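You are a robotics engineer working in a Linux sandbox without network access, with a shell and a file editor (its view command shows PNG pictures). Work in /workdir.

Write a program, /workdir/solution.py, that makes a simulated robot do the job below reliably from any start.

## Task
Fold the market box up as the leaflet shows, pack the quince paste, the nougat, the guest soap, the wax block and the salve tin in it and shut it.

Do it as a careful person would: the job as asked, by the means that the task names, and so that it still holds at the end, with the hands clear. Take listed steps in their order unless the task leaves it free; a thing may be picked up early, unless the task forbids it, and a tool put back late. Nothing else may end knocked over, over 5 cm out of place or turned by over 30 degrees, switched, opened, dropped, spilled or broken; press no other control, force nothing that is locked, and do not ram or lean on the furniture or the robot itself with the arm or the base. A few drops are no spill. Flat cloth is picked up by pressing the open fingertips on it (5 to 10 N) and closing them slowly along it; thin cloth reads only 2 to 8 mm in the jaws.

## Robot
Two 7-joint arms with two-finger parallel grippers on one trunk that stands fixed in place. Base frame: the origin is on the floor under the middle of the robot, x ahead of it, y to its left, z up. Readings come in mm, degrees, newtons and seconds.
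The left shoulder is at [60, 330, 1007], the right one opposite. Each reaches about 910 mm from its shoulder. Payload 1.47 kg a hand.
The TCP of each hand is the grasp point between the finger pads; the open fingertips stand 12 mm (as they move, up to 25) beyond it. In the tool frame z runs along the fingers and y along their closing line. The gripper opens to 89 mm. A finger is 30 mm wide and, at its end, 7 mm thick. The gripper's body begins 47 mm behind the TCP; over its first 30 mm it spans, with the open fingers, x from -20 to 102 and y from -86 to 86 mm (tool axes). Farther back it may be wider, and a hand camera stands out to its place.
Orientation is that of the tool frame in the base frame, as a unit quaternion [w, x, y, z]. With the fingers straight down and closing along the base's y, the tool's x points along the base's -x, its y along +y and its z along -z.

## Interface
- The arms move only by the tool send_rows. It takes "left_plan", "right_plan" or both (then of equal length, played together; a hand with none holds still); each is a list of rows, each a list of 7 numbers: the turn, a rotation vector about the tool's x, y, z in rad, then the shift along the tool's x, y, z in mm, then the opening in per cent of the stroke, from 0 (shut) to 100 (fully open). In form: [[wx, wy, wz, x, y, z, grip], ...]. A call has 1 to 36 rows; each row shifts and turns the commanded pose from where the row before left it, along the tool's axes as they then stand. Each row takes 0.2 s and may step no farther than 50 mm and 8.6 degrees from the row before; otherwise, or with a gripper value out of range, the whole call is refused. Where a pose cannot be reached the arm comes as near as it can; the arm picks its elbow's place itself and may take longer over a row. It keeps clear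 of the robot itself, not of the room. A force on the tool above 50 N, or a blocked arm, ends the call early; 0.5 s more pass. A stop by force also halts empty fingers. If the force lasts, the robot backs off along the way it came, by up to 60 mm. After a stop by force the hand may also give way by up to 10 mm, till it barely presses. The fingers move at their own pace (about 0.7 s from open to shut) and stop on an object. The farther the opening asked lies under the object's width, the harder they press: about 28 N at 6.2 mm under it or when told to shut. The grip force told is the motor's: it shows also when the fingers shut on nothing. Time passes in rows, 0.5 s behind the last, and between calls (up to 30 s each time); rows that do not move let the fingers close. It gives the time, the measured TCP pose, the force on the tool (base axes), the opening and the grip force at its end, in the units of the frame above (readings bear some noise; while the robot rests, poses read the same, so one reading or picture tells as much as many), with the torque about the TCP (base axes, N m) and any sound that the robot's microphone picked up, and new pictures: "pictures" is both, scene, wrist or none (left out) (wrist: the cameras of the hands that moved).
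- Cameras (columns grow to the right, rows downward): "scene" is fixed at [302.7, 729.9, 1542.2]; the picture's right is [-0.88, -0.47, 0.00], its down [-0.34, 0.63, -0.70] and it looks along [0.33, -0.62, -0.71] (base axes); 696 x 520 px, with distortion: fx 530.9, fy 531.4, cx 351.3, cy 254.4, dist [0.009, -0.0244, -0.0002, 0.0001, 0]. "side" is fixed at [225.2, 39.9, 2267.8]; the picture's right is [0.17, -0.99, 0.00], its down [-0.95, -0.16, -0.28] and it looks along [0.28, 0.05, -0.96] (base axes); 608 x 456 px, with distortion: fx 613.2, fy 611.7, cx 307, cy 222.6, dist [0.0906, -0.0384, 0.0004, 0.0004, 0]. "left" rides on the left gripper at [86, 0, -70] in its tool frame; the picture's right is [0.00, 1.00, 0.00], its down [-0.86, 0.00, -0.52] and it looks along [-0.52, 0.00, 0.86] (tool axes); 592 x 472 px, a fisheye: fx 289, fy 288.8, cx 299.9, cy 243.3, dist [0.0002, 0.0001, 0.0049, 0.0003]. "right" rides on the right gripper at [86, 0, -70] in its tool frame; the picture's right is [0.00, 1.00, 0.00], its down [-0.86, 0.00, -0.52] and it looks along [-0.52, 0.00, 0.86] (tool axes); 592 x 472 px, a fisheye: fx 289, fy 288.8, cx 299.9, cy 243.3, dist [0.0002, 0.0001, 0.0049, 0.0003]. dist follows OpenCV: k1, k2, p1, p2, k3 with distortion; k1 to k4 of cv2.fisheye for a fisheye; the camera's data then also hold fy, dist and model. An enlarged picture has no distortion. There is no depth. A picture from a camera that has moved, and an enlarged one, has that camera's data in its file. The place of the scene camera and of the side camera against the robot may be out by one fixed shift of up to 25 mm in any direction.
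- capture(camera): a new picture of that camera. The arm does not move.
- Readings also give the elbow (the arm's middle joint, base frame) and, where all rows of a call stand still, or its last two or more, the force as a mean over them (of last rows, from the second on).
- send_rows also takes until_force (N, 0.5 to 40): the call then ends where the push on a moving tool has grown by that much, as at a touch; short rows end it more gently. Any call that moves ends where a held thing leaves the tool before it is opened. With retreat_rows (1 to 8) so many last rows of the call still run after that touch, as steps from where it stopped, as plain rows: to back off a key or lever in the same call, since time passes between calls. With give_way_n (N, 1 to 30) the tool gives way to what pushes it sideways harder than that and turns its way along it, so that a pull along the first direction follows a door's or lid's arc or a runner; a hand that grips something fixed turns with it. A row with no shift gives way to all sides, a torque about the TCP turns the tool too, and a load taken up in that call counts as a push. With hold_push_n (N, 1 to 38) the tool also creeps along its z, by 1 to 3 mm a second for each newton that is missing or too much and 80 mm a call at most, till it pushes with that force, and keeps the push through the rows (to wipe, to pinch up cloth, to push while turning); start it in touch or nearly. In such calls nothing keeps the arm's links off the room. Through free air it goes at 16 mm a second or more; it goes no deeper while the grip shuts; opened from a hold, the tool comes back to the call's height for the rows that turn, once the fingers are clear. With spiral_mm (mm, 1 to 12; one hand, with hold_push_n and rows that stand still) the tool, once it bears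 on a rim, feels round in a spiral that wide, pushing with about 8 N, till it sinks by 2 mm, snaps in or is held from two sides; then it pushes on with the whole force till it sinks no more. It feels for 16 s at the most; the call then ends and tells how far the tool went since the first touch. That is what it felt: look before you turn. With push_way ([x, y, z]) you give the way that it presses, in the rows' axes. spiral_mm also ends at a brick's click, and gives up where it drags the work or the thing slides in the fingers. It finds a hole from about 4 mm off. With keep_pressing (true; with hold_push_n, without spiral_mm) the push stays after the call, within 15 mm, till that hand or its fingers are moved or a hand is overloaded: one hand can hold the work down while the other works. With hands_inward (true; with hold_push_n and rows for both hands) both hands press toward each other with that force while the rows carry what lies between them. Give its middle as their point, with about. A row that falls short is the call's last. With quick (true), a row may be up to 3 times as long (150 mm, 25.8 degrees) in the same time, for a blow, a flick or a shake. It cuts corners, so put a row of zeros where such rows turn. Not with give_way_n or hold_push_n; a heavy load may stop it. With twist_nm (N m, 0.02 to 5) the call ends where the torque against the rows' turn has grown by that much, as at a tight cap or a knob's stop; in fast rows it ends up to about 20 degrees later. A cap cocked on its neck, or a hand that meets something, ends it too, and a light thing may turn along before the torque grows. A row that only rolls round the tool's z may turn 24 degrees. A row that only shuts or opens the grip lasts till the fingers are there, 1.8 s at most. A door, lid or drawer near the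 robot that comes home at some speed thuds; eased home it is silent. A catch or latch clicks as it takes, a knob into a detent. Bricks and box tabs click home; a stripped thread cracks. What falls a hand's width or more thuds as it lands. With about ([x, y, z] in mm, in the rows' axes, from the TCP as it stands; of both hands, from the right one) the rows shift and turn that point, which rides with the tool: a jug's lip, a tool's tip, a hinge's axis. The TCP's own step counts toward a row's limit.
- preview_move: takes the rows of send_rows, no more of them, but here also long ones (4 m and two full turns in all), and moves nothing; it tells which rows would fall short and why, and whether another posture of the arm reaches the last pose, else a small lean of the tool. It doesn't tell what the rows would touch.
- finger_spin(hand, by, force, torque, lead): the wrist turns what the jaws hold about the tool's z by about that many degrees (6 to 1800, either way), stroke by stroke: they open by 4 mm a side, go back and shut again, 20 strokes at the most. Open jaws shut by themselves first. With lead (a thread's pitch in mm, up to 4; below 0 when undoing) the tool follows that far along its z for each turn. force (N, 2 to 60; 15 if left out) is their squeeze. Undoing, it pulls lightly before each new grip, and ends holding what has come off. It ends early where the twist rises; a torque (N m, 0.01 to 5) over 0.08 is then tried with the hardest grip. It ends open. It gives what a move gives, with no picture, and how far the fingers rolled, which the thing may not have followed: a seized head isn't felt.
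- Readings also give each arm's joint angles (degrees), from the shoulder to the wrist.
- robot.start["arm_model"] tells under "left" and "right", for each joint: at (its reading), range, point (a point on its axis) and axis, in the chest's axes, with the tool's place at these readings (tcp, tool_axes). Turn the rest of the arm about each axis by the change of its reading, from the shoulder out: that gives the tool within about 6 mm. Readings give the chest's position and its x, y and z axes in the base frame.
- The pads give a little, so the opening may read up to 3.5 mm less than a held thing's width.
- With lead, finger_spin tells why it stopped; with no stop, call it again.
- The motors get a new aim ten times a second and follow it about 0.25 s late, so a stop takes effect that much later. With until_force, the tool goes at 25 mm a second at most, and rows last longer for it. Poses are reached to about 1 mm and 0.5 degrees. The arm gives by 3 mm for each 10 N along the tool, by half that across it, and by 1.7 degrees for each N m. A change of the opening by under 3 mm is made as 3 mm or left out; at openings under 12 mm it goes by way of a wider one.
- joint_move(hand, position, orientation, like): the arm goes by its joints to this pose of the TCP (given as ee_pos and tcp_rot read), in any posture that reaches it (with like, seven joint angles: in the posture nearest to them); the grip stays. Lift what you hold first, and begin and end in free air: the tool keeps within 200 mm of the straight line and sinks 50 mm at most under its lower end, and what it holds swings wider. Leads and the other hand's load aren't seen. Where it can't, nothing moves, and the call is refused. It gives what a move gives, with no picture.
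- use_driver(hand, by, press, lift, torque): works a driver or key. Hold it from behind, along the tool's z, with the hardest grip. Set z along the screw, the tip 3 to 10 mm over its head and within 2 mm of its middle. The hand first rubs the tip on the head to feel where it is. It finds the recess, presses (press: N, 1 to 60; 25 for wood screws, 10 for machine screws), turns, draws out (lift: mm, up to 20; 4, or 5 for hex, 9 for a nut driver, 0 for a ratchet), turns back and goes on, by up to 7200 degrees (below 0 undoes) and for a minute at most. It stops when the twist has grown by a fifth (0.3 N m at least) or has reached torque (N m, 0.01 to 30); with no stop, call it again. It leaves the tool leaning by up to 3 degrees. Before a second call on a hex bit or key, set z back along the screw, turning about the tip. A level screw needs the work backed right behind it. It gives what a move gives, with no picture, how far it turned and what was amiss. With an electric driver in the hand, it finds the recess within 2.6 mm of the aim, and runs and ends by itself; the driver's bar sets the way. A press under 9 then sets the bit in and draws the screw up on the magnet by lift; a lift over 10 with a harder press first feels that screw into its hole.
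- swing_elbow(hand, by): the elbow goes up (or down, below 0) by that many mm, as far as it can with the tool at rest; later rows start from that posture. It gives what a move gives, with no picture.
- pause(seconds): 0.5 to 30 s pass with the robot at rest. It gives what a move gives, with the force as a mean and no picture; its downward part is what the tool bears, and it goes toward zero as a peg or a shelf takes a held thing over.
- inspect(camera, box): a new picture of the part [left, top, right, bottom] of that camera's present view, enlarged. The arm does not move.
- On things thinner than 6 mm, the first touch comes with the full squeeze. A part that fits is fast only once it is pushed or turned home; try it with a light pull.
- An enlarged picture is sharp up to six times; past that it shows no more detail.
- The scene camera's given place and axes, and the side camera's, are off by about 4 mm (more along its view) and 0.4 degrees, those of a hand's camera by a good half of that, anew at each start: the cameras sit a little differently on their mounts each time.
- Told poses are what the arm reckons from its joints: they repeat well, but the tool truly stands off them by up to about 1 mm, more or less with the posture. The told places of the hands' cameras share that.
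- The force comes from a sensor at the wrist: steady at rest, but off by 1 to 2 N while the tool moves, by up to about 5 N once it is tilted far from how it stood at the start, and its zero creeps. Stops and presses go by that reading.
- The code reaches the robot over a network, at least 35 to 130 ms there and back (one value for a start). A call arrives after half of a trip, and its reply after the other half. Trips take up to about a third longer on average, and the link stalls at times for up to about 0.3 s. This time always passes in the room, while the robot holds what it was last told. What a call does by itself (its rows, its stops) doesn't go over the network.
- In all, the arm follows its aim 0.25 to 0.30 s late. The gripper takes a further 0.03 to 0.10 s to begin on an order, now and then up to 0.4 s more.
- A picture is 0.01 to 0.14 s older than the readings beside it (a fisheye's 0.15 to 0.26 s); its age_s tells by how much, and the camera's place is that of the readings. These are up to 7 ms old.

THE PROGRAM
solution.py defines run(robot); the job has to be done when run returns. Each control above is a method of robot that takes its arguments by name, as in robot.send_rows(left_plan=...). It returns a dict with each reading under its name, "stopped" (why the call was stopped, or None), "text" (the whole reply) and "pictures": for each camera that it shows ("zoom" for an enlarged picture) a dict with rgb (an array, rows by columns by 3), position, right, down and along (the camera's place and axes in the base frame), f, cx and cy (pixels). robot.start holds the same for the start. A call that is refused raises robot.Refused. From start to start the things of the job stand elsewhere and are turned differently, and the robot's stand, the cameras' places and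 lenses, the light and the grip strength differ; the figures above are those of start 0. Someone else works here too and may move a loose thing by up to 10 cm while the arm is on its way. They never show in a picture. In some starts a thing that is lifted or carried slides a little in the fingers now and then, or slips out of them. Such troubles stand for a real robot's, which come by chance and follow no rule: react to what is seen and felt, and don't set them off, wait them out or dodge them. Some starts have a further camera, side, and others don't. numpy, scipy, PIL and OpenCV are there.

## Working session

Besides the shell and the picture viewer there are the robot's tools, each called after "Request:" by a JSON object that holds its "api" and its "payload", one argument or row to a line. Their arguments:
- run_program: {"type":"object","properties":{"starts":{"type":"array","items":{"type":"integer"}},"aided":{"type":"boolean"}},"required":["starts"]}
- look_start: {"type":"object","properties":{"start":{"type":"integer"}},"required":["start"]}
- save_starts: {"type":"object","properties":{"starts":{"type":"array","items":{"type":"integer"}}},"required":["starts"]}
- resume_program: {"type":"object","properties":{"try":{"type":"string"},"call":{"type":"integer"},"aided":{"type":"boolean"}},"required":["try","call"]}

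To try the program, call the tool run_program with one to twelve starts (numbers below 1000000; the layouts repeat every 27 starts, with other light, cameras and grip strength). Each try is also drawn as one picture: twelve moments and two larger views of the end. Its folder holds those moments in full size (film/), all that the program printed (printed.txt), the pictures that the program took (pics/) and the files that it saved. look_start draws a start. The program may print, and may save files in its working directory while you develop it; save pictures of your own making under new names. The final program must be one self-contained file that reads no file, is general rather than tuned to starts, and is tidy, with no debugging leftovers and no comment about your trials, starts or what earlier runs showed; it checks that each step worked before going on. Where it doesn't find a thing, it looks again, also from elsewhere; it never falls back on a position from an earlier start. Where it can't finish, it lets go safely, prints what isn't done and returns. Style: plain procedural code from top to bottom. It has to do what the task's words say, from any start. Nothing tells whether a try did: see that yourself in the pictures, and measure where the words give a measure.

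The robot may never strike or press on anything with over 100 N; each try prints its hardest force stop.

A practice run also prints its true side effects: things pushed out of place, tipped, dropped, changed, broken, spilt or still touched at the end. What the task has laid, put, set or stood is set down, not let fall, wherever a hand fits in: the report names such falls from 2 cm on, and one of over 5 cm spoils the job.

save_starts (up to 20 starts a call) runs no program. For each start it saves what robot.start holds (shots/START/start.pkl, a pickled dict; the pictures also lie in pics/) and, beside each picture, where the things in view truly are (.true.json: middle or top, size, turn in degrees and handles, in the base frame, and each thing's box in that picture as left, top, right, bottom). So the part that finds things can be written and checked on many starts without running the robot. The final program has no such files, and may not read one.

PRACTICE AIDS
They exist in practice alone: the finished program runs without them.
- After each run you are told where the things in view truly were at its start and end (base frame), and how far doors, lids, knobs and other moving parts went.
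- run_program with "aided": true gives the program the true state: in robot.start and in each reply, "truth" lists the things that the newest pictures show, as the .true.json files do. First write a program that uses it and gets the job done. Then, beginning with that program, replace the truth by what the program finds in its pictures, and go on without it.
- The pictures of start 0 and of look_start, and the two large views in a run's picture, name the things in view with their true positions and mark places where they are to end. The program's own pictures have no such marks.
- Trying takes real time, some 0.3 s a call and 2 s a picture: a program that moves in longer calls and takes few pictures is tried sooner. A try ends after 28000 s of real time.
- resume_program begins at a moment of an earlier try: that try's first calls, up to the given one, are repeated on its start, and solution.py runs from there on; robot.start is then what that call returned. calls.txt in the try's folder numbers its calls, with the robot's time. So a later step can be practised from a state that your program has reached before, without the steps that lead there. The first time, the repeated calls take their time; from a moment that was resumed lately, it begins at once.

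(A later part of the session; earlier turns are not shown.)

```bash
cd /workdir; cat src/d_goods.py
```

```text
# ---------------------------------------------------------------- surveying

def survey_views():
    """Views of the whole table, from two places for each hand."""
    views = []
    for left, right, height in ((450, -400, 390), (190, -130, 360)):
        z = S['table'] + height
        fly(left=[raised('left', 150), (vec(600, left, z), down(90), OPEN)],
            right=[raised('right', 150), (vec(600, right, z), down(-90), OPEN)], speed=2.5)
        views += look(*HANDS)
    return views


def close_views():
    """Views of the table from lower down, stop by stop along it."""
    for x, y in ((520, 330), (700, 300), (600, 480), (600, 170)):
        fly(left=[raised('left', 150), tip_at((x, y, S['table'] + 280), down(0), OPEN)],
            right=[raised('right', 150), tip_at((x, 40 - y, S['table'] + 280), down(0), OPEN)])
        yield look(*HANDS)


def find_anywhere(views, names):
    S['goods'].update(find_goods(views, names, grid(330, 1000, -600, 700, 2, HEIGHT)))


def search_goods(names):
    """Look all over the table for goods whose places are not known."""
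    for views in close_views():
        find_anywhere(views, [name for name in names if name not in S['goods']])
        if all(name in S['goods'] for name in names):
            return
    raise Stuck('not found: ' + ', '.join(name for name in names if name not in S['goods']))


def survey():
    views = survey_views()
    more = close_views()
    while True:
        blank = find_blank(views)
        contrast, S['edge'] = find_edge(views)
        if blank > .7 and contrast > .12:
            break
        views = views + next(more, [])
        if len(views) == S.get('views'):
            raise Stuck("the blank or the table's edge is not to be seen")
        S['views'] = len(views)
    S['table doubt'] = 2
    S['goods'] = {}
    find_anywhere(views, GOODS)
    if len(S['goods']) < len(GOODS):
        search_goods(GOODS)
    map_table(views)


# ---------------------------------------------------------------- handling the goods

GRIP_HEIGHT = 7


def radius(name):
    return np.linalg.norm(GOODS[name]['outline'], axis=1).max()


def off_good(name, points):
    """How far points lie beside a good on the table."""
    return outside_silhouette(name, points[..., :2].reshape(-1, 2), S['goods'][name],
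                              vec(*S['goods'][name][:2] + .01, 1e6)).reshape(points.shape[:-1])


def off_tray(points):
    """How far points lie beside the folded box and its open lid."""
    local = L(points)
    return np.max([abs(local[..., 0]) - 88, -72 - local[..., 1], local[..., 1] - 270], 0)


def in_tray(place):
    x, y, _ = L((*place[:2], 0))
    return 'back' in S['angles'] and abs(x) < 80 and abs(y) < 62


def arm_strain(hand, tips, R):
    """How far a fingertip place is out of the arm's reach, or asks for too straight a wrist."""
    d = tips - 270 * R[..., 2] - SHOULDER[hand]
    length = np.linalg.norm(d, axis=-1, keepdims=True)
    dip = np.arccos(np.clip((length ** 2 + 427 ** 2 - 297 ** 2) / (2 * 427 * length), -1, 1))
    forearm = unit(d) * np.cos(dip) - unit((0, 0, 1) - unit(d) * unit(d)[..., 2:]) * np.sin(dip)
    bend = np.degrees(np.arccos(np.clip((forearm * R[..., 2]).sum(-1), -1, 1)))
    return np.maximum(length[..., 0] - 708, 0) + 4 * np.maximum(31 - bend, 0) + np.maximum(280 - length[..., 0], 0)


def grip_rotation(a, tilt):
    return lean(a + 180, tilt) @ down(a)


def grip_point(place, tilt):
    floor = 1.8 * in_tray(place)
    return vec(*place[:2], S['table'] + floor + max(GRIP_HEIGHT, 3.5 + tip_drop(grip_rotation(0, tilt))))


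def hand_crowding(name, tips, R, opening):
    """How much the fingers would meet other goods or the tray's walls, and the hand anything tall."""
    corners = [(x, s * (opening / 2 + y), 0) for x in (-16, 0, 16) for y in (0, 10) for s in (-1, 1)]
    fingers = tips[..., None, :] + corners @ R.T
    body = tips[..., None, :] + [(x, y, -100) for x, y in ((110, 0), (-57, 0), (0, 86), (0, -86))] @ R.T
    clear = np.min([np.full(tips.shape[:-1], 99.)]
                   + [off_good(n, fingers).min(-1) for n in S['goods'] if n != name], 0)
    tall = room(body).min(-1)
    if in_tray(S['goods'][name]) and tips.ndim == 1:
        clear = min(clear, ((84, 63) - abs(L(fingers)[:, :2])).min() + 3)
    elif 'back' in S['angles']:
        tall = np.minimum(tall, off_tray(body).min(-1) + 20)
    return 8 * np.maximum(4 - clear, 0) + .5 * np.maximum(15 - tall, 0)


def best_grip(name, packing):
    """The best way to grip a good where it lies: (cost, hand, bearing, tilt, width, opening)."""
    good, place = GOODS[name], S['goods'][name]
    hand = HANDS[int(place[1] < 0)]
    choices = []
    for closing, width in good['grips'][:1 if packing else None]:
        for a in place[2] + closing + 90 + np.arange(0, 360, good['repeat']):
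            twist = abs(wrap(a - outward(hand, place)))
            for tilt in (0,) if packing else (0, 10, 18, 25, 31, 37, 43):
                p, R = grip_point(place, tilt), grip_rotation(a, tilt)
                for spare in (24, 12):
                    opening = min(width + spare, OPEN)
                    cost = (10 * arm_strain(hand, p, R) + hand_crowding(name, p, R, opening)
                            + .02 * twist + 2 * max(twist - 110, 0) + .15 * tilt + .2 * (24 + width - opening))
                    choices.append((cost, hand, a, tilt, width, opening))
    return min(choices)


def can_pack(name):
    return best_grip(name, True)[0] < 30


def look_at(name, hand, height=0):
    """Find a good near where it is thought to be, lying that high over the table."""
    x, y, _ = S['goods'][name]
    points = grid(x - 140, x + 140, y - 140, y + 140, 1.25, HEIGHT + height)
    return find_goods(look(hand), [name], points).get(name)


def find_again(name):
    del S['goods'][name]
    search_goods([name])
    fly(*map(parked, HANDS))


def take(name, packing):
    """Grip a good on the table. Gives (hand, bearing, tilt, width), or None where it has to be tried afresh."""
    _, hand, a, tilt, width, opening = best_grip(name, packing)
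    place, R = S['goods'][name], grip_rotation(a, tilt)
    p = grip_point(place, tilt)
    back = .2 * unit((SHOULDER[hand] - p) * (1, 1, 0)) + (0, 0, 1)
    low = 70 if in_tray(place) else 45
    ways = {hand: [raised(hand, 150), tip_at(p + 143 * back, R, opening), tip_at(p + low * back, R, opening)]}
    if abs(L(pose(other(hand))[0])[0]) < 200 and 'back' in S['angles']:
        ways[other(hand)] = parked(other(hand))
    fly(**ways)
    seen = look_at(name, hand, 1.8 * in_tray(place))
    if seen is None:
        find_again(name)
        return None
    S['goods'][name] = seen
    turned = wrap(seen[2] - place[2], GOODS[name]['repeat'])
    if np.linalg.norm(seen[:2] - place[:2]) > 15 or abs(turned) > 15:
        return None
    a += turned
    p, R = grip_point(seen, tilt), grip_rotation(a, tilt)
    go(**{hand: [tip_at(p + (0, 0, z), R, opening) for z in (low - 10, 19)]}, holding=True)
    go(**{hand: tip_at(p, R, opening)}, step=7, until_force=5)
    if pose(hand)[0][2] < tip_at(p, R, opening)[0][2] + 4:
        go(**{hand: tip_at(p, R, width)[:2] + (width + 5,)})
        go(**{hand: here(hand, gap=0)}, rest=1, holding=True)
        if abs(gap_of(hand) - width) < 3.5:
            return hand, a, tilt, width
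    go(**{hand: here(hand, gap=opening)}, rest=2)
    go(**{hand: raised(hand, 75)})
    return None


def still_held(hand, width):
    return abs(gap_of(hand) - width) < 3.5


def lost(name, hand):
    """After a slip: open the hand, and look for the good under it."""
    p = pose(hand)[0]
    S['goods'][name] = vec(p[0], p[1], 0)
    go(**{hand: [raised(hand, 40)[:2] + (60,), raised(hand, 130)[:2] + (OPEN,)]})
    seen = look_at(name, hand)
    if seen is None:
        find_again(name)
    else:
        S['goods'][name] = seen


def set_down(hand, aim, width):
    """Lower a held good till it bears, and give how far over the aim that was."""
    go(**{hand: (aim[0] - (0, 0, 3), aim[1], 0)}, step=5, until_force=3, holding=True)
    return pose(hand)[0][2] - aim[0][2]


def free_spot(name, hand, tilt, width, in_the_way):
    """Where to put a good so that it is near enough to pack and out of the way: (fingertip place, bearing)."""
    start = grip_point(S['goods'][name], tilt)
    spots = grid(380, 860, -560, 640, 12, start[2] - S['table']).reshape(-1, 3)
    spots = spots[(spots[:, 0] > edge_x(spots[:, 1]) + 55) & (room(spots) > 55)]
    distance = np.linalg.norm((spots - SHOULDER[hand])[:, :2], axis=1)
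    cost = (.2 * np.linalg.norm(spots - start, axis=1) + 1.5 * np.maximum(distance - 650, 0)
            + 4 * np.maximum(in_the_way(spots) + radius(name) + 15, 0)
            + 2 * np.maximum(95 - room(spots), 0) + 50 * ((spots[:, 1] < 0) != (hand == 'right')))
    for n in S['goods'].keys() - {name}:
        cost += 5 * np.maximum(radius(name) + 32 - off_good(n, spots), 0)
    if not in_tray(start):
        for s in (.25, .5, .75):
            between = start + (spots - start) * s
            cost += 5 * np.maximum(min(55, room(start)) - room(between), 0)
            if 'back' in S['angles']:
                cost += 5 * np.maximum(min(70, off_tray(start)) - off_tray(between), 0)
    choices = []
    for i in np.argsort(cost)[:600]:
        a = outward(hand, spots[i])
        choices.append((cost[i] + 10 * arm_strain(hand, spots[i], grip_rotation(a, tilt)), i, a))
    _, i, a = min(choices)
    return spots[i], a


def shift_good(name, in_the_way):
    """Move a good to a better place on the table, or part of the way there."""
    from_tray = in_tray(S['goods'][name])
    grip = take(name, False)
    if grip is None:
        return
    hand, a, tilt, width = grip
    place = S['goods'][name]
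    spot, b = free_spot(name, hand, tilt, width, in_the_way)
    way = np.linspace(grip_point(place, tilt), spot, 12)
    crossing = any(off_good(n, way).min() < radius(n) + 30 for n in S['goods'] if n != name)
    lift = vec(0, 0, 62 if from_tray else 27 if crossing else 9)
    p, R, _ = tip_at(spot, grip_rotation(b, tilt), width)
    fly(**{hand: [here(hand, lift), (p + lift, R, 0), (p + (0, 0, 6), R, 0)]}, speed=1, holding=True)
    if not still_held(hand, width):
        return lost(name, hand)
    set_down(hand, (p, R), width)
    S['goods'][name] = vec(*spot[:2], place[2] + b - a)
    go(**{hand: here(hand, gap=min(width + 14, OPEN))}, rest=1)
    go(**{hand: raised(hand, 60)})
    seen = look_at(name, hand)
    if seen is None:
        return find_again(name)
    S['goods'][name] = seen


def pack_good(name):
    """One try at taking a good from the table into its place in the box."""
    grip = take(name, True)
    if grip is None:
        return
    hand, a, _, width = grip
    place, slot = S['goods'][name], vec(*GOODS[name]['slot'], GRIP_HEIGHT + 1.8)
    toward = outward(hand, W(slot))
    b = toward + wrap(S['box'][2] - toward, 180)

    def at(p, turn=0):
        return tip_at(W(p), down(b + turn), width)[:2] + (0,)

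    side = np.sign(L((*place[:2], 0))[0])
    gate = vec(side * 145, slot[1], GRIP_HEIGHT)
    way = np.linspace(grip_point(place, 0), W(gate), 12)
    crossing = any(off_good(n, way).min() < radius(n) + 30 for n in S['goods'] if n != name and not in_tray(S['goods'][n]))
    lift = vec(0, 0, 27 if crossing else 12)
    over = vec(0, 0, 58)
    fly(**{hand: [here(hand, lift), at(gate + lift), at(gate + over + (0, 0, 2)), at(slot + over)]},
        speed=1, holding=True)
    if not still_held(hand, width):
        return lost(name, hand)
    S['goods'][name] = held = vec(*W(slot)[:2], place[2] + b - a)
    seen = look_at(name, hand, 60)
    turn = 0
    if seen is not None and np.linalg.norm(seen[:2] - held[:2]) < 25:
        slot[0] -= (L((*seen[:2], 0)) - slot)[0]
    go(**{hand: [at(slot + over), at(slot + (0, 0, 25))]}, holding=True)
    if still_held(hand, width):
        short = set_down(hand, at(slot), width)
    if not still_held(hand, width):
        return lost(name, hand)
    go(**{hand: here(hand, gap=width + 5)}, rest=1)
    go(**{hand: raised(hand, 110)})
    seen = look_at(name, hand, 1.8)
    if seen is not None:
        S['goods'][name] = seen


def pack_goods():
    def near_box(points):
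        return 75 - off_tray(points)

    for name in GOODS:
        for _ in range(10):
            if in_tray(S['goods'][name]):
                break
            if can_pack(name):
                pack_good(name)
            else:
                shift_good(name, near_box)
        else:
            raise Stuck('the %s could not be packed' % name)


# ---------------------------------------------------------------- bringing the blank to the table's edge

# Where a fingertip sits in a notch of the blank and the way out of it; the notches that the two hands can use together.
NOTCHES = {'back': (vec(123, 132.6, 0), vec(13, 5, 0)), 'front': (vec(101, -137.3, 0), vec(7, -7, 0))}
PAIRS = [((first, s), (second, -s)) for first, second in (('back', 'back'), ('back', 'front'), ('front', 'back'))
         for s in (-1, 1)]
FIELD = np.stack(np.meshgrid(*[np.arange(-480, 481, 4.)] * 2, indexing='ij'), -1)


def distances(mask):
    return 4 * (cv2.distanceTransform((~mask).astype(np.uint8), cv2.DIST_L2, 5)
                - cv2.distanceTransform(mask.astype(np.uint8), cv2.DIST_L2, 5))


FROM_BLANK = distances(on_blank(FIELD) | np.any(
    [np.linalg.norm(abs(FIELD[..., :1]) * (1, 0) + FIELD * (0, 1) - p[:2], axis=-1) < 24 for p, _ in NOTCHES.values()], 0))
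FROM_WORK = distances(np.any([(abs(FIELD[..., 0]) < x) & (FIELD[..., 1] < y)
                              for x, y in ((215, 10), (182, 225), (140, 300))], 0))


def placed(poses, points):
    """Points of the blank on the table, for many poses (x, y, yaw) at once."""
    c, s = cosd(poses[..., 2:]), sind(poses[..., 2:])
    x, y = np.asarray(points, float).T[:2]
    return np.stack([poses[..., :1] + c * x - s * y, poses[..., 1:2] + s * x + c * y], -1)


def field_at(field, poses, points):
    """A distance field of the blank at points of the table, for many poses at once."""
    c, s = cosd(poses[..., 2:]), sind(poses[..., 2:])
    x, y = points[:, 0] - poses[..., :1], points[:, 1] - poses[..., 1:2]
    i, j = (np.clip(np.round((v + 480) / 4).astype(int), 0, 240) for v in (c * x + s * y, c * y - s * x))
    return field[i, j]


def track(corners, count=8):
    """Poses along the legs between corner poses; one more axis, for the legs."""
    s = np.linspace(0, 1, count + 1)[:, None]
    return corners[..., :-1, None, :] * (1 - s) + corners[..., 1:, None, :] * s


def excess(x):
    return np.maximum(x, 0)


def stretch(poses, pair):
    """For both hands: how far a notch is out of easy reach, and how much of a lean across the blank makes up for it."""
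    arms = placed(poses, [NOTCHES[kind][0] * (s, 1, 1) for kind, s in pair]) - [SHOULDER[h][:2] for h in HANDS]
    sideways = placed(poses * (0, 0, 1), [(s, 0) for _, s in pair])
    return excess(np.linalg.norm(arms, axis=-1) - 690), excess((unit(arms) * sideways).sum(-1))


def pair_trouble(poses, pair):
    """What speaks against guiding the blank through each leg with the fingers in a pair of notches."""
    tips = placed(poses, [NOTCHES[kind][0] * (s, 1, 1) for kind, s in pair])
    x, y = tips[..., 0], tips[..., 1]
    short, gain = stretch(poses, pair)
    trouble = (excess(short - 60 * gain ** 2 - 5) + .03 * short + excess(edge_x(y) - 45 - x)
               + excess(65 - room(tips))).max((-1, -2))
    trouble += excess(118 - y[..., 0] + y[..., 1]).max(-1)
    at_edge = abs(x - edge_x(y) + 5) < 22
    return trouble + (excess(np.diff(x, axis=-2) - .5) * (at_edge[..., 1:, :] | at_edge[..., :-1, :])).sum((-1, -2))


def in_the_way(corners, points):
    """How deep points lie in what the blank sweeps, or in the space that folding needs."""
    swept = field_at(FROM_BLANK, track(corners), points).min((-2, -3)) - 6
    return -np.minimum(swept, field_at(FROM_WORK, corners[..., -1, :], points))


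def work_x(y):
    """The base lies so far onto the table that the front parts overhang, but the hands have room before the trunk."""
    return edge_x(y) + np.clip(425 - edge_x(y), 14, 36)


def rate_ways(corners):
    """The cost of ways for the blank, and the pair of notches for each of their legs."""
    poses = track(corners)
    middle = placed(poses, [(0, 55)])[..., 0, :]
    trouble = excess(edge_x(middle[..., 1]) + 45 - middle[..., 0]).max((1, 2))
    trouble += excess(min(12, room(W(np.pad(RIM, ((0, 0), (0, 1))))).min()) - room(placed(poses, RIM[::6]))).max((1, 2, 3))
    goal = corners[:, -1]
    wings = placed(goal, [(-85, 195), (85, 195)]) - [SHOULDER[hand][:2] for hand in HANDS]
    trouble += excess(np.linalg.norm(wings, axis=-1) - 706).max(1)
    pairs = np.stack([pair_trouble(poses, pair) for pair in PAIRS], -1)
    choices = np.indices((len(PAIRS),) * 3 + (1,)).reshape(4, -1).T
    options = 20 * pairs[:, range(4), choices].sum(-1) + 50 * (np.diff(choices) != 0).sum(1)
    depth = in_the_way(corners, np.array(list(S['goods'].values()))) + [radius(name) for name in S['goods']]
    goods = (80 * (depth > 0) + .3 * np.clip(depth + 15, 0, 60)).sum(1)
    length = np.linalg.norm(np.diff(corners, axis=1) * (1, 1, 3), axis=-1).sum(1)
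    cost = 20 * trouble + options.min(1) + goods + .1 * length + .2 * abs(goal[:, 1] - 40)
    return cost, choices[options.argmin(1)]


def plan_way():
    """A way for the blank to the table's edge, ending with a straight pull: its corner poses and pairs of notches."""
    random = np.random.default_rng(1)
    start = S['box'].copy()
    square = -90 - np.degrees(np.arctan(S['edge'][1]))
    start[2] = square + wrap(start[2] - square)

    def ways(v):
        y = np.clip(v[:, 6], -10, 90)
        goal = np.column_stack([work_x(y), y, np.full(len(y), square)])
        straight = start + (goal + (22, 0, 0) - start)[:, None] * vec(0, 1, 2, 3)[:, None] / 3
        return np.hstack([straight + np.pad(v[:, :6].reshape(-1, 2, 3), ((0, 0), (1, 1), (0, 0))), goal[:, None]])

    spread = vec(60, 60, 25, 50, 50, 20, 40)
    tries = random.normal(size=(1500, 7)) * spread + (0, 0, 0, 0, 0, 0, 40)
    for scale in np.geomspace(.6, .06, 9):
        best = tries[np.argsort(rate_ways(ways(tries))[0])[:25]]
        tries = np.vstack([best, np.repeat(best, 16, 0) + random.normal(size=(400, 7)) * spread * scale])
    cost, pairs = rate_ways(ways(tries))
    i = cost.argmin()
    return ways(tries)[i], pairs[i]


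def see_blank():
    """Whether the hands see the blank about where it should be; if not, it is looked for afresh."""
    if fit_box(look(*HANDS), PANELS, reaches=(20, 14, 8, 5, 3)) > .6:
        return True
    if find_blank(survey_views()) < .7:
        raise Stuck('the blank is not to be seen')
    return False


def guide_blank(corners, pair):
    """Set a shut fingertip in each of two opposite notches and slide the blank through the corner poses."""
    expected = S['box'].copy()
    seats = {}
    for hand, (kind, s) in zip(HANDS, pair):
        p, out = (v * (s, 1, 1) for v in NOTCHES[kind])
        twists = [max(abs(wrap(q[2] + flip - outward(hand, placed(q, [p])[0]))) for q in corners) for flip in (0, 180)]
        seats[hand] = p, out, 180 * np.argmin(twists)

    def at(hand, q, z, loose=0):
        p, out, a = seats[hand]
        short, gain = (v[HANDS.index(hand)] for v in stretch(q, pair))
        R = lean(q[2] + 90 + 90 * np.sign(p[0]), min(short / 4, 15 * gain)) @ down(q[2] + a)
        return tip_at((*placed(q, [p + loose * out])[0], S['table'] + z + 11.5 * abs(R[2, 0])), R)

    fly(**{h: [raised(h, 150), at(h, corners[0], 110, 1), at(h, corners[0], 30, 1)] for h in HANDS})
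    if not see_blank() or np.abs(S['box'] - expected).max() > 12:
        return
    corners = corners.copy()
    corners[0] += S['box'] - expected
    go(**{h: at(h, corners[0], 7, 1) for h in HANDS})
    touches = {}
    for hand in HANDS:
        if go(**{hand: at(hand, corners[0], -6, 1)}, step=3, until_force=4)['stopped']:
            touches[hand] = S['table'] + pose(hand)[0][2] - at(hand, corners[0], 0, 1)[0][2]
    if touches:
        S['table'], S['table doubt'] = np.mean(list(touches.values())) + .4, .7
    level = {hand: touches.get(hand, S['table']) - S['table'] - 2 for hand in HANDS}
    poses = np.vstack([corners[:1], *track(corners, 6)[:, 1:]])
    go(**{h: [at(h, q, level[h]) for q in poses] for h in HANDS}, step=7, turn=2, rest=1)
    go(**{h: [at(h, corners[-1], z, .3) for z in (level[h] + 2, 70)] for h in HANDS})
    set_box(*corners[-1, :2], wrap(corners[-1, 2]))
    see_blank()


def at_work_place():
    x, y, yaw = S['box']
    return abs(x - work_x(y)) < 7 and -20 < y < 100 and abs(wrap(yaw + 90 + np.degrees(np.arctan(S['edge'][1])))) < 3.5


def bring_blank():
    for _ in range(16):
        if at_work_place():
            corners, pairs = np.array([S['box'], S['box']]), None
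        else:
            corners, pairs = plan_way()
        blocking = [n for n, place in S['goods'].items() if in_the_way(corners, place[None])[0] + radius(n) > 0]
        if blocking:
            shift_good(blocking[0], lambda points: in_the_way(corners, points))
        elif pairs is None:
            break
        else:
            legs = np.argmax(np.r_[pairs, -1] != pairs[0])
            guide_blank(corners[:legs + 1], PAIRS[pairs[0]])
    else:
        raise Stuck("the blank could not be brought to the table's edge")
    views = []
    for x, a in ((-60, 180), (-150, 0)):
        fly(left=[raised('left', 110), tip((x - 15, 30, 120), down(150 if a else 0), OPEN)],
            right=[raised('right', 110), tip((15 - x, 30, 120), down(30 if a else 180), OPEN)])
        views += look(*HANDS)
    if fit_box(views, PANELS, reaches=(5, 3, 2, 2), calibrate=True) < .65:
        raise Stuck('the blank is not where it was brought')
```

```bash
cd /workdir; cat src/b_see.py; cat dev/shim.py; cat tools/lg.sh tools/build.sh
```

```text
# ---------------------------------------------------------------- cameras

def camera(view, errors=None):
    """Place and axes (right, down, along as columns) of a view, less the error of the camera's mount."""
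    e = (S['mount'] if errors is None else errors)[view['hand']]
    return view['position'] + view['axes'] @ e[:3], view['axes'] @ cv2.Rodrigues(np.radians(e[3:]))[0]


def pixels(view, local):
    """Fisheye projection of points given in the camera's axes."""
    x, y, z = np.moveaxis(local, -1, 0)
    r = np.hypot(x, y) + 1e-9
    t = np.arctan2(r, z)
    t = t * np.polyval([*view['dist'][::-1], 1], np.minimum(t, 1.5) ** 2) / r
    return np.stack([view['cx'] + view['f'] * x * t, view['cy'] + view['fy'] * y * t], -1)


def project(view, points, errors=None):
    position, axes = camera(view, errors)
    return pixels(view, (points - position) @ axes)


def sample(image, uv):
    flat = uv.reshape(-1, uv.shape[-2], 2).astype(np.float32)
    values = cv2.remap(image, flat[..., 0], flat[..., 1], cv2.INTER_LINEAR)
    return values.reshape(uv.shape[:-1] + image.shape[2:])


def pose(hand, reply=None):
    reply = reply or S['reply']
    w, x, y, z = reply[hand + '_tcp_rot']
    return vec(*reply[hand + '_ee_pos']), Rotation.from_quat([x, y, z, w]).as_matrix()


def other(hand):
    return HANDS[hand == 'left']


def make_view(hand, reply):
    """A hand camera's picture, with what the robot itself hides in it."""
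    view = dict(reply['pictures'][hand], hand=hand)
    view['position'] = vec(*view['position'])
    view['axes'] = np.column_stack([view['right'], view['down'], view['along']])
    view['log'] = np.log(view['rgb'].astype(np.float32) + 4)
    height, width = view['rgb'].shape[:2]
    clear = np.zeros((height, width), np.uint8)
    cv2.circle(clear, (int(view['cx']), int(view['cy'])), int(view['f'] * 1.0), 1, -1)
    p, R = pose(hand, reply)
    steps = np.stack(np.meshgrid(*[np.linspace(0, 1, 5)] * 3), -1).reshape(-1, 3)
    for low, high in hand_blocks(reply[hand + '_finger_gap']):
        local = ((low - 1.5 + steps * (high - low + 3)) @ R.T + p - view['position']) @ view['axes']
        cv2.fillConvexPoly(clear, cv2.convexHull(pixels(view, local).astype(np.int32)), 0)
    clear[:3] = clear[-3:] = 0
    view['clear'] = clear
    p, R = pose(other(hand), reply)
    gap = reply[other(hand) + '_finger_gap']
    wrist, elbow = p - 247 * R[:, 2], vec(*reply[other(hand) + '_elbow'])
    view['arm'] = [(p + R @ (0, s * y, z), r) for s in (-1, 1)
                   for y, z, r in ((gap / 2 + 3, 12, 20), (gap / 2 + 7, -12, 24), (gap / 2 + 15, -40, 40))]
    view['arm'] += [(p + R @ (0, 0, -z), 62) for z in (90, 130, 170, 210)] + [(p + R @ (90, 0, -85), 35)]
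    view['arm'] += [(wrist + (elbow - wrist) * s, 75) for s in np.linspace(0, 1, 7)]
    return view


def visible(view, points):
    """Which points are in the picture and not behind the robot."""
    seen = sample(view['clear'].astype(np.float32), project(view, points)) > .99
    rays = points - view['position']
    length = np.linalg.norm(rays, axis=-1)
    for centre, radius in view['arm']:
        along = np.clip(rays @ (centre - view['position']) / length ** 2, 0, 1)
        seen &= np.linalg.norm(along[..., None] * rays + view['position'] - centre, axis=-1) > radius
    return seen


def grid(x0, x1, y0, y1, step, height=0):
    """Points of a level plane; rows run along x and columns along y."""
    x, y = np.meshgrid(np.arange(x0, x1, step), np.arange(y0, y1, step), indexing='ij')
    return np.stack([x, y, np.full(x.shape, S['table'] + height)], -1).astype(float)


def tones(view, points):
    """Brightness, redness and yellowness at points, as logarithms against the table's wood."""
    if 'wood' not in view:
        near = edge_x(0) + 20 if 'edge' in S else 540
        spots = grid(near, near + 260, -450, 550, 12)
        values = sample(view['log'], project(view, spots))[visible(view, spots)]
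        if len(values) < 30:
            raise Stuck('the table is not in view')
        low, high = np.percentile(values[:, 1], [15, 50])
        view['wood'] = np.median(values[(values[:, 1] >= low) & (values[:, 1] <= high)], 0)
    r, g, b = np.moveaxis(sample(view['log'], project(view, points)) - view['wood'], -1, 0)
    return np.stack([g, r - g, g - b], -1)


def plan_view(views, points):
    """The views' tones merged at the points, the nearer camera counting more, and where any view saw."""
    total, weight = 0, 0
    for view in views:
        w = visible(view, points) * (400 / np.linalg.norm(points - view['position'], axis=-1)) ** 8
        total, weight = total + w[..., None] * tones(view, points), weight + w
    return total / (weight[..., None] + 1e-12), weight > 0


# ---------------------------------------------------------------- finding the box

def model_edges(view, angles, names):
    """The named panels' edge points that the view sees, as {name: (flat points, flat normals)}."""
    places = folded(angles)
    eye = L(view['position'])
    chosen = {}
    for name in names:
        R, t = places[name]
        points, normals, free = EDGES[name]
        children = [n for n in PANELS if PANELS[n][0] == name] + [name] * (name != 'base')
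        for child in children:
            _, point, axis, _ = PANELS[child]
            on_hinge = abs((points[:, :2] - point) @ (axis[1], -axis[0])) < 1
            free = free | on_hinge & (abs(angles.get(child, 0)) > 40)
        if abs((R @ (0, 0, 1))[2]) < .9:
            free = free | ~on_blank(points[:, :2] + 1.5 * normals[:, :2])
        facing = unit(eye - points @ R.T - t) @ R[:, 2]
        points = points + np.outer(np.sign(facing), (0, 0, .9))
        placed = points @ R.T + t
        seen = free & visible(view, W(placed))
        for cover, (Q, u) in places.items():
            if cover != name:
                a, b = (eye - u) @ Q, (placed - u) @ Q
                crossing = a[2] / (a[2] - b[:, 2] + 1e-9)
                hit = (crossing > 0) & (crossing < 1) & (abs(b[:, 2]) > 1.5)
                seen &= ~(hit & inside(PANELS[cover][3], a + crossing[:, None] * (b - a)))
        if seen.any():
            chosen[name] = (points[seen], normals[seen])
    return chosen


def place_edges(chosen, angles, box, table):
    """Base-frame points and normals of chosen edges."""
    places = folded(angles)
    points = np.vstack([p @ places[n][0].T + places[n][1] for n, (p, _) in chosen.items()])
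    normals = np.vstack([v @ places[n][0].T for n, (_, v) in chosen.items()])
    tangents = np.vstack([np.cross(v, (0, 0, 1)) @ places[n][0].T for n, (_, v) in chosen.items()])
    R = rz(box[2])
    return points @ R.T + (box[0], box[1], table), normals @ R.T, tangents @ R.T


def across(view, points, normals, tangents):
    """Picture places of edge points and the picture directions that lead across the edge, off the card."""
    uv = project(view, points)
    way = unit(project(view, points + tangents) - uv)[:, ::-1] * (1, -1)
    return uv, way * np.where(((project(view, points + normals) - uv) * way).sum(1) < 0, -1, 1)[:, None]


def edge_steps(view, uv, way, reach):
    """Offsets along each way, and how steeply the brightness falls there."""
    offsets = np.arange(-reach - 2, reach + 2.1, .5)
    line = uv[:, None] + offsets[:, None] * way[:, None]
    aside = way[:, None, ::-1] * (1, -1)
    green = view['rgb'][..., 1].astype(np.float32)
    profile = sum(sample(green, line + k * aside) for k in (-1.2, 0, 1.2)) / 3 + 8
    fall = (profile[:, 2:-6] + profile[:, 3:-5] - profile[:, 5:-3] - profile[:, 6:-2])
    return offsets[4:-4], fall / (profile[:, :-8] + profile[:, 8:])


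def fit_box(views, names, hinges=(), reaches=(8, 4, 2.5, 2), calibrate=False):
    """Move the box's model, with the named hinges, onto the edges in the views. Gives the share that is found."""
    angles = S['angles']
    prior = np.r_[S['box'], 0, [angles.get(h, 0) for h in hinges]]
    spread = np.r_[30, 30, 15, .5, [12] * len(hinges)]
    now = prior.copy()
    if calibrate:
        now = np.r_[now, S['table'], S['mount']['left'], S['mount']['right']]
        prior = np.r_[prior, S['table'], np.zeros(12)]
        spread = np.r_[spread, S['table doubt'], ([2] * 3 + [.25] * 3) * 2]

    def unpack(v):
        bent = dict(angles, **dict(zip(hinges, v[4:])))
        if calibrate:
            return v[:3], bent, v[-13], {'left': v[-12:-6], 'right': v[-6:]}
        return v[:3], bent, S['table'], S['mount']

    def misses(v):
        box, bent, table, mount = unpack(v)
        parts = [((project(view, place_edges(chosen, bent, box, table)[0], mount) - target) * way).sum(1) + v[3]
                 for view, chosen, target, way, *_ in matches]
        return np.concatenate(parts)

    def residuals(v):
        return np.r_[misses(v) * weights, (v - prior) / spread * 1.5]

    share = 0
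    for reach in reaches:
        matches = []
        for view in views:
            chosen = model_edges(view, angles, names)
            if chosen:
                edges = place_edges(chosen, angles, S['box'], S['table'])
                uv, way = across(view, *edges)
                offsets, fall = edge_steps(view, uv, way, reach)
                flat = edges[0][:, 2] < S['table'] + 3
                fall = np.where(flat[:, None], fall, np.maximum(fall, -.7 * fall))
                best = (np.minimum(fall, .2) + .1 * fall - .06 * (offsets / reach) ** 2).argmax(1)
                near = np.maximum(fall, 0) ** 4 * (abs(offsets - offsets[best, None]) < 1.3) + 1e-12
                shift = (near * offsets).sum(1) / near.sum(1)
                strength = np.clip((fall[np.arange(len(best)), best] - .03) / .07, 0, 1)
                near = np.maximum(view['f'] * 1.4 / np.linalg.norm(edges[0] - view['position'], axis=1), 1.2)
                matches.append((view, chosen, uv + way * shift[:, None], way, strength, near))
        if sum(len(m[2]) for m in matches) < 20:
            return 0
        strength = np.concatenate([m[4] for m in matches])
        for scale in (reach, reach / 2, max(.5, reach / 4)):
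            weights = strength / np.sqrt(1 + (misses(now) / scale) ** 2)
            now = least_squares(residuals, now, method='lm', x_scale=spread, max_nfev=3 * len(now) + 4).x
        S['box'], bent, S['table'], S['mount'] = unpack(now)
        angles.update(bent)
        share = np.mean((abs(misses(now)) < np.concatenate([m[5] for m in matches])) & (strength > .3))
    return share


def find_blank(views):
    """Search the whole table for the flat blank. Gives the share of its outline that is found."""
    step = 5
    points = grid(200, 1050, -600, 700, step)
    tone, seen = plan_view(views, points)
    card = (seen * np.clip(np.minimum((tone[..., 0] - .35) / .15, (.01 - tone[..., 1]) / .04), -1, 1))
    around = np.stack(np.meshgrid(*[np.arange(-70, 71) * step] * 2, indexing='ij'), -1)
    found = []
    for yaw in range(0, 360, 4):
        shape = on_blank(around @ rz(yaw)[:2, :2]).astype(np.uint8)
        stencil = 2.6 * shape - 1.6 * cv2.dilate(shape, np.ones((11, 11), np.uint8))
        score = cv2.filter2D(card, -1, stencil, borderType=cv2.BORDER_CONSTANT)
        at = np.unravel_index(score.argmax(), score.shape)
        found.append((score[at], *points[at][:2], wrap(yaw)))
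    first = max(found)
    second = max(f for f in found if abs(wrap(f[3] - first[3])) > 90)
    fits = []
    for _, *box in (first, second):
        set_box(*box)
        fits.append((fit_box(views, PANELS, reaches=(10, 5, 3)), *S['box']))
    set_box(*max(fits)[1:])
    return fit_box(views, PANELS, reaches=(3, 2), calibrate=True)


# ---------------------------------------------------------------- the table

def edge_x(y):
    """Where the table's near edge lies."""
    return S['edge'][0] + S['edge'][1] * y


def find_edge(views):
    """The table's near edge: the line at which the redder floor gives way to the wood."""
    step = 2
    points = grid(250, 640, -330, 450, step)
    local = L(points)[..., :2]
    card = cv2.dilate(on_blank(local).astype(np.uint8), np.ones((9, 9), np.uint8)) > 0
    total = np.zeros(points.shape[:2], np.float32)
    for view in views:
        tone = tones(view, points)
        good = visible(view, points) & ~card & (points[..., 0] < view['position'][0] + 10)
        floor = np.clip(np.hypot(tone[..., 1], tone[..., 2]) / .09, 0, 1).astype(np.float32)
        change = cv2.filter2D(floor, -1, np.repeat([[1.], [-1.]], 10, 0) / 10)
        total += change * cv2.erode(good.astype(np.uint8), np.ones((21, 1), np.uint8))
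    rows, columns = np.indices(total.shape).astype(np.float32)
    lines = []
    for slope in np.arange(-.25, .25, .004):
        score = cv2.remap(total, columns, rows + np.float32(slope * points[..., 1] / step), cv2.INTER_LINEAR).mean(1)
        lines.append((score.max(), points[score.argmax(), 0, 0] - step / 2, slope))
    score, *line = max(lines)
    return score, vec(*line)


def map_table(views):
    """How far each spot of the table is from anything that is not bare wood, the box or one of the goods."""
    points = grid(200, 1100, -700, 800, 4)
    free = np.zeros(points.shape[:2], bool)
    for view in views:
        tone = tones(view, points)
        free |= visible(view, points) & (tone[..., 0] < .45) & (np.hypot(tone[..., 1], tone[..., 2]) < .075)
    free |= cv2.dilate(on_blank(L(points)[..., :2]).astype(np.uint8), np.ones((5, 5), np.uint8)) > 0
    for x, y, _ in S['goods'].values():
        free |= np.hypot(points[..., 0] - x, points[..., 1] - y) < 48
    free = cv2.medianBlur(free.astype(np.uint8), 7)
    free[points[..., 0] < edge_x(points[..., 1]) + 15] = 1
    count, parts, stats, _ = cv2.connectedComponentsWithStats(1 - free)
    free[stats[parts, cv2.CC_STAT_AREA] < 150] = 1
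    S['room'] = 4 * (cv2.distanceTransform(free, cv2.DIST_L2, 5) - cv2.distanceTransform(1 - free, cv2.DIST_L2, 5))


def room(points):
    """Distance from the leaflet, the wall and the table's ends."""
    cells = np.round((np.asarray(points)[..., :2] - (200, -700)) / 4).astype(int)
    cells = np.clip(cells, 0, np.array(S['room'].shape) - 1)
    return S['room'][cells[..., 0], cells[..., 1]]


# ---------------------------------------------------------------- the goods

def block(length, width):
    return vec(length / 2, width / 2) * [(1, 1), (-1, 1), (-1, -1), (1, -1)]


def regular(corners, radius):
    a = np.arange(corners) * 360 / corners
    return radius * np.column_stack([cosd(a), sind(a)])


HEIGHT = 20
# A good's outline and the turn that repeats it; the hue and least depth of its colour and how far down that goes;
# the ways to grip it as (bearing of the closing line, width), the first of them for packing; its place in the box.
GOODS = {
    'quince paste': dict(outline=block(70, 36), repeat=180, hue=(10, 48), depth=.3, skirt=20,
                         grips=((90, 36), (0, 70)), slot=(39, -27)),
    'nougat': dict(outline=block(70, 34), repeat=180, hue=(130, 195), depth=.24, skirt=20,
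                   grips=((90, 34), (0, 70)), slot=(-39, -27)),
    'wax block': dict(outline=regular(6, 24.5), repeat=60, hue=(60, 110), depth=.3, skirt=20,
                      grips=((30, 41.5),), slot=(-52, 25)),
    'salve tin': dict(outline=regular(24, 23), repeat=15, hue=(335, 368), depth=.42, skirt=7,
                      grips=((0, 46),), slot=(52, 25)),
    'guest soap': dict(outline=block(56, 40), repeat=180, hue=(200, 260), depth=.08, skirt=20,
                       grips=((0, 56), (90, 40)), slot=(0, 30))}


def colour_mask(name, tone):
    hue = np.degrees(np.arctan2(tone[..., 2], tone[..., 1]))
    low, high = GOODS[name]['hue']
    mask = ((hue - low) % 360 < high - low) & (np.hypot(tone[..., 1], tone[..., 2]) > GOODS[name]['depth'])
    return mask & (tone[..., 0] > (.12 if name == 'guest soap' else -1.4))


def outside_silhouette(name, points, place, eye):
    """How far points of the level of its top lie outside a good's silhouette; eye is relative to that level."""
    top = GOODS[name]['outline'] @ rz(place[2])[:2, :2].T + place[:2]
    foot = eye[:2] + (top - eye[:2]) * eye[2] / (eye[2] + GOODS[name]['skirt'])
    sides = np.roll(top, -1, 0) - top
    normals = unit(np.vstack([sides, eye[:2] - place[:2], place[:2] - eye[:2]]))[:, ::-1] * (1, -1)
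    return (points @ normals.T - (np.vstack([top, foot]) @ normals.T).max(0)).max(1)


def spot_good(name, view, points, allowed):
    """The best match for a good in a plan view: (misfit, [x, y, yaw]), or None."""
    step = points[1, 0, 0] - points[0, 0, 0]
    tone, seen = tones(view, points), visible(view, points)
    mask = (colour_mask(name, tone) & seen & allowed).astype(np.uint8)
    mask = cv2.morphologyEx(mask, cv2.MORPH_OPEN, np.ones((2, 2), np.uint8), anchor=(0, 0), borderValue=0)[:-1, :-1]
    mask = np.pad(mask, ((1, 0), (1, 0)))
    _, parts = cv2.connectedComponents(cv2.dilate(mask, np.ones((int(8 / step) | 1,) * 2, np.uint8)))
    sure = cv2.erode((seen & allowed).astype(np.uint8), np.ones((5, 5), np.uint8), borderValue=0)
    area = cv2.contourArea(GOODS[name]['outline'].astype(np.float32))
    eye = view['position'] - (0, 0, points[0, 0, 2])
    matches = []
    for part in np.flatnonzero(np.bincount((parts * mask).ravel())[1:] * step ** 2 > .2 * area) + 1:
        hull = cv2.convexHull(cv2.findNonZero((parts == part) * mask))
        if not .45 < cv2.contourArea(hull) * step ** 2 / area < 2.4:
            continue
        filled = cv2.fillConvexPoly(np.zeros_like(mask), hull, 1)
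        border = (filled > cv2.erode(filled, np.ones((3, 3), np.uint8))) & (mask > 0)
        rim = points[border & (sure > 0)][:, :2]
        if len(rim) * step < 60:
            continue
        middle = points[filled > 0][:, :2].mean(0)
        starts = [vec(*middle, a) for a in np.arange(0, GOODS[name]['repeat'], 15)]
        start = min(starts, key=lambda v: np.std(outside_silhouette(name, rim, v, eye)))
        fit = least_squares(lambda v: np.r_[outside_silhouette(name, rim, v, eye) - v[3], .1 * len(rim) ** .5 * v[3]],
                            np.r_[start, 0], loss='soft_l1', max_nfev=25)
        misfit = np.mean(abs(fit.fun)) + .4 * abs(fit.x[3]) + 3 * (1 - len(rim) / border.sum())
        if name == 'guest soap' and np.percentile(-tone[filled > 0][:, 1:].sum(1), 85) < .36:
            misfit += 1.5
        matches.append((misfit, fit.x[:3]))
    return min(matches, key=lambda m: m[0], default=None)


def off_box(points, eye):
    """Which points are not hidden by the box, nor have it behind them."""
    result = np.ones(points.shape[:-1], bool)
    for name, (R, t) in folded(S['angles']).items():
        a, b = (L(eye) - t) @ R, (L(points) - t) @ R
        result &= ~inside(PANELS[name][3], a + (a[2] / (a[2] - b[..., 2] + 1e-9))[..., None] * (b - a))
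    return cv2.erode(result.astype(np.uint8), np.ones((5, 5), np.uint8)) > 0


def find_goods(views, names, points):
    """Look for goods on the table, within a plan grid at the level of their tops. Gives {name: [x, y, yaw]}."""
    found = {}
    on_table = points[..., 0] > edge_x(points[..., 1]) - 20
    for view in views:
        for name in names:
            allowed = on_table & off_box(points, view['position']) if name == 'guest soap' else on_table
            match = spot_good(name, view, points, allowed)
            if match and match[0] < 3.5:
                misfit = match[0] + np.linalg.norm(match[1][:2] - view['position'][:2]) / 300
                found[name] = min(found.get(name, (np.inf,)), (misfit, match[1]), key=lambda m: m[0])
    return {name: place for name, (_, place) in found.items()}


# ======== development shim
import pickle as _pk, copy as _cp, glob as _gl, sys as _sys, traceback as _tb
_D = {'n': 0, 'T': {}, 'looks': [], 'marks': [], 'step': ''}
_call0, _go0, _look0, _fit0, _run0, _lookat0 = call, go, look, fit_box, run, look_at
_SHORT = {'left side': 'left side', 'front wall': 'front', 'wall top': 'rim', 'inner wall': 'inner', 'back wall': 'back', 'lid flap': 'flap',
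          'right lid wing': 'right wing', 'left lid wing': 'left wing'}
def _state():
    st = {k: v for k, v in S.items() if k != 'robot'}
    st['reply'] = {k: v for k, v in S['reply'].items() if k not in ('pictures', 'text', 'truth')}
    return _cp.deepcopy(st)
def _note(r):
    for t in r.get('truth') or []:
        n = t['name'].replace('market box ', '')
        _D['T'][_SHORT.get(n, n)] = dict(t, t=r.get('t', S['reply']['t']))
def call(name, **kw):
    _D['n'] += 1
    r = _call0(name, **kw); _note(r)
    extra = [l for l in r['text'].split('\n') if l.startswith(('heard', 'stopped', 'stops')) or 'out of reach' in l]
    if name not in ('capture', 'pause'):
        s = ''
        for h in HANDS:
            if h + '_plan' in kw:
                p, R = pose(h); g = gap_of(h); J = r[h + '_joint angles']
                s += ' %s%s F%s g%.1f' % (h[0].upper(), np.round(L(p + R[:, 2] * tip_ahead(g))).astype(int).tolist(), np.round(rz(-S['box'][2]) @ r[h + '_force']).astype(int).tolist(), g)
                if J[5] < 10: s += ' J6=%.0f' % J[5]
                if abs(J[6]) > 160: s += ' J7=%.0f' % J[6]
        f = _sys._getframe(1)
        while f.f_code.co_name in ('go', 'fly', 'call', '_go0'): f = f.f_back
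        print(('#%d %.0fs %s' % (_D['n'], r['t'], f.f_code.co_name) + s).replace(', ', ','), ' | '.join(e[:130] for e in extra).replace('the force on the tool changed by as much as was asked', 'touch').split('; the commanded')[0])
    return r
def look(*hands):
    time.sleep(.3); views = []; replies = []
    for h in hands:
        call('capture', camera=h); views.append(make_view(h, S['reply']))
        replies.append((h, _D['n'], {k: v for k, v in S['reply']['pictures'][h].items() if k != 'rgb'}))
    if SCENE and _sys._getframe(1).f_code.co_name in ('locate', 'bring_blank', 'check'): call('capture', camera='scene')
    _D['looks'].append(dict(S=_state(), cams=replies, T=_cp.deepcopy(_D['T']), by=[_sys._getframe(i).f_code.co_name for i in (1, 2)], step=_D['step']))
    _pk.dump(_D['looks'], open('looks.pkl', 'wb'))
    return views
def _truthline():
    b = _D['T'].get('market box')
    if not b: return ''
    e = rz(-b['yaw']) @ vec(*(S['box'][:2] - b['centre'][:2]), 0)
    return 'err(%.1f,%.1f,%.1f) tilt%d%s ' % (e[0], e[1], wrap(S['box'][2] - b['yaw']), b['tilt'], '' if b['t'] > S['reply']['t'] - 2 else ' OLD') + ' '.join(
        '%s=%.0f/%.0f' % (''.join(w[0] for w in n.split()) if ' ' in n else n, v['now'], S['angles'].get(n, 0)) for n, v in _D['T'].items()
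        if 'now' in v and v['t'] > S['reply']['t'] - 2 and abs(v['now'] - S['angles'].get(n, 0)) > 3.5)
def fit_box(views, names, *a, **kw):
    b = S['box'].copy(); share = _fit0(views, names, *a, **kw)
    who = _sys._getframe(1).f_code.co_name
    if who != 'find_blank' or kw.get('calibrate'):
        print('   fit %s L%d %.2f' % (who, len(_D['looks']) - 1, share), np.round(S['box'], 1).tolist(), 'z%.1f' % S['table'], 'moved', np.round(S['box'] - b, 1).tolist(), _truthline())
    t = _D['T'].get('market box')
    if CHEAT and who == 'locate' and t:
        if t['tilt'] < 5 and (np.abs(S['box'][:2] - t['centre'][:2]).max() > 2.5 or abs(wrap(S['box'][2] - t['yaw'])) > 1.5):
            set_box(*t['centre'][:2], t['yaw']); print('   CHEAT')
        elif t['tilt'] >= 5: S['box'] = b
        for n, v in _D['T'].items():
            if 'now' in v and v['t'] > S['reply']['t'] - 2 and n in S['angles']: S['angles'][n] = v['now']
    return share
def _gooderr(n, p):
    t = _D['T'].get(n)
    return '%s%s' % (n[:2], np.round(p).astype(int).tolist()) + (' err(%.1f,%.1f,%.0f) z%d tilt%d' % (*(p[:2] - t['centre'][:2]), wrap(p[2] - t['yaw'] + 30 * (n == 'wax block'), GOODS[n]['repeat']), t['centre'][2], t['tilt']) if t else '')
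def look_at(name, *a, **kw):
    p = _lookat0(name, *a, **kw)
    print('   see L%d' % (len(_D['looks']) - 1), name + ' NONE' if p is None else _gooderr(name, p))
    return p
def _wrap(i, what, step):
    def f():
        if _D.get('resume') is not None:
            if i < _D['resume']['i']: return
            S.update(_D['resume']['S']); S['reply'].update(S['robot'].start); _D['n'] = _D['resume']['n']; _D['T'] = _D['resume']['T']; _D['resume'] = None
        if i > LAST: return
        _D['step'] = step.__name__
        _D['marks'].append(dict(i=i, S=_state(), n=_D['n'], T=_cp.deepcopy(_D['T']))); _pk.dump(_D['marks'], open('marks.pkl', 'wb'))
        print('==== STEP %d %s after call %d  wall %.0f' % (i, step.__name__, _D['n'], time.time() - _D['t0']))
        try: step()
        except Stuck: _tb.print_exc(limit=-3, file=_sys.stdout); call('capture', camera='scene'); raise
        if i == 0: print('   edge', S['edge'].round(3), ' '.join(_gooderr(n, p) for n, p in S['goods'].items()))
    return what, f
def run(robot):
    global print
    _D['t0'] = time.time(); log = open('log.txt', 'w', buffering=1); import builtins
    def print(*a, **k):
        builtins.print(*a, file=log)
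        if str(a[0]).startswith(('Stopped', 'The ', 'wall')): builtins.print(*a)
    _tb_print = _tb.print_exc
    _tb.print_exc = lambda limit=None, file=None: _tb_print(limit=limit, file=log)
    S['reply'] = dict(robot.start); _note(robot.start)
    if robot.start['t'] > .5:
        ms = [m for k in FROM.split() for f in _gl.glob('/workdir/runs/%s*/marks.pkl' % k) for m in _pk.load(open(f, 'rb'))]
        _D['resume'] = min(ms, key=lambda m: abs(m['S']['reply']['t'] - robot.start['t']) + np.abs(np.array(m['S']['reply']['left_ee_pos']) - robot.start['left_ee_pos']).sum() / 10)
    STEPS[:] = [_wrap(i, *s) for i, s in enumerate(STEPS)]
    _run0(robot)
    print('wall %.0f sim %.0f' % (time.time() - _D['t0'], S['reply']['t']))
#!/bin/bash
# lg.sh run from-step [width]: the log from a step on, without tracebacks
awk -v s="STEP $2 " 'index($0,s){p=1} p' /workdir/runs/$1*/log.txt | grep -v '^  File\|^    \|^Traceback\|^<run\|withdraw\|^Stopped' | sed 's/ F\[-\?[01],-\?[01],-\?[01]\]//g; s/ g0.0//g; s/ tilt0//; s/stopped in row/row/; s/stops so far: [0-9]*, the hardest at [0-9]* N//' | cut -c1-${3:-165}
#!/bin/bash
# build.sh [dev settings]   (no argument: final program)
cd /workdir; cat src/[a-e]_*.py > solution.py
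if [ -n "$1" ]; then cat dev/shim.py >> solution.py; printf "SCENE=CHEAT=False; LAST=99; FROM=''\n$1\n" >> solution.py; fi
python3 -m py_compile solution.py && rm -rf __pycache__
```

```bash
cd /workdir; ls runs | tail -8; ls runs/043_start0; tools/lg.sh 043_start0 3 200 | tail -60
```

```text
041_start5
042_start0
042_start11
042_start12
042_start5
043_start0
043_start20
043_start4
calls.txt
film
film.png
log.txt
looks.pkl
marks.pkl
pics
printed.txt
solution.py
==== STEP 3 fold_ears after call 88  wall 478
#89 154s fold_ears R[73,19,0] F[0,1,11] g65.5 
#90 155s pinch_wall R[85,20,2] g32.0 row 4 (right hand): the held thing left the tool
#91 156s pinch_wall R[86,25,14] g32.0 
#92 158s pinch_wall R[86,25,15] F[1,0,3] g2.3 
#93 160s ear_in L[-100,-101,10] g62.1 
#94 162s ear_in L[-82,-36,14] g12.0 
#95 164s ear_in L[-75,11,70] g26.0 
   fit locate L16 0.78 [440.0, 39.5, -88.7] z740.1 moved [5.3, -0.0, -0.4] err(0.5,1.0,0.3) 
#98 167s ear_in L[-101,100,10] g62.1 
#99 169s ear_in L[-82,36,13] F[-2,0,0] g12.4 
#100 170s ear_in L[-75,-13,70] g26.5 
   fit locate L17 0.76 [439.7, 39.3, -88.6] z740.1 moved [-0.3, -0.2, 0.1] err(0.8,1.7,-0.6) 
#103 173s over_wall L[-92,26,31] g45.3 
#104 174s pinch_wall L[-86,25,14] g32.4 
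#105 175s pinch_wall L[-87,26,14] F[-3,0,1] g2.3 
#106 176s fold_ears R[92,24,15] g44.9 
#107 177s fold_ears R[101,25,72] g44.9 
#108 180s ear_in R[101,-100,11] g61.6 
#109 182s ear_in R[82,-36,14] g12.0 
#110 184s ear_in R[74,12,70] g26.0 
   fit locate L18 0.55 [438.6, 37.8, -88.7] z740.1 moved [-1.1, -1.5, -0.1] err(1.3,0.5,0.3) ls=90/70 rfe=90/95 rs=70/90
#113 187s ear_in R[101,101,11] g62.1 
#114 189s ear_in R[82,36,14] g12.0 
#115 191s ear_in R[74,-12,70] g26.0 
   fit locate L19 0.81 [439.5, 37.8, -88.9] z740.1 moved [0.9, 0.1, -0.2] err(1.2,1.5,0.1) 
#118 193s fold_ears L[-88,25,15] g44.9 
#119 195s brace L[-72,22,7] g63.9 
#120 196s press_down L[-70,23,-1] F[-1,-4,17] g66.0 
#121 198s press_down L[-76,29,-5] F[-10,3,23] g69.7 
==== STEP 4 fold_front after call 121  wall 649
#122 200s fold_front R[151,-124,71] 
#123 202s fold_front R[79,-133,4] 
#124 206s fold_front R[74,-103,66] g75.7 
#125 208s fold_front R[76,-58,68] g76.8 
#126 209s fold_front R[68,-45,59] F[6,-3,3] g62.1 
#127 211s fold_front R[66,-46,45] F[5,-3,2] g65.5 
#128 212s fold_front R[65,-54,39] F[9,-3,3] g62.3 
#129 215s fold_front R[59,-66,28] F[0,-3,2] g29.9  | row 9 (right hand): the force on the tool passed its limit at 52 N (the readings are from after the stop); the commande
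wall 743 sim 226
```

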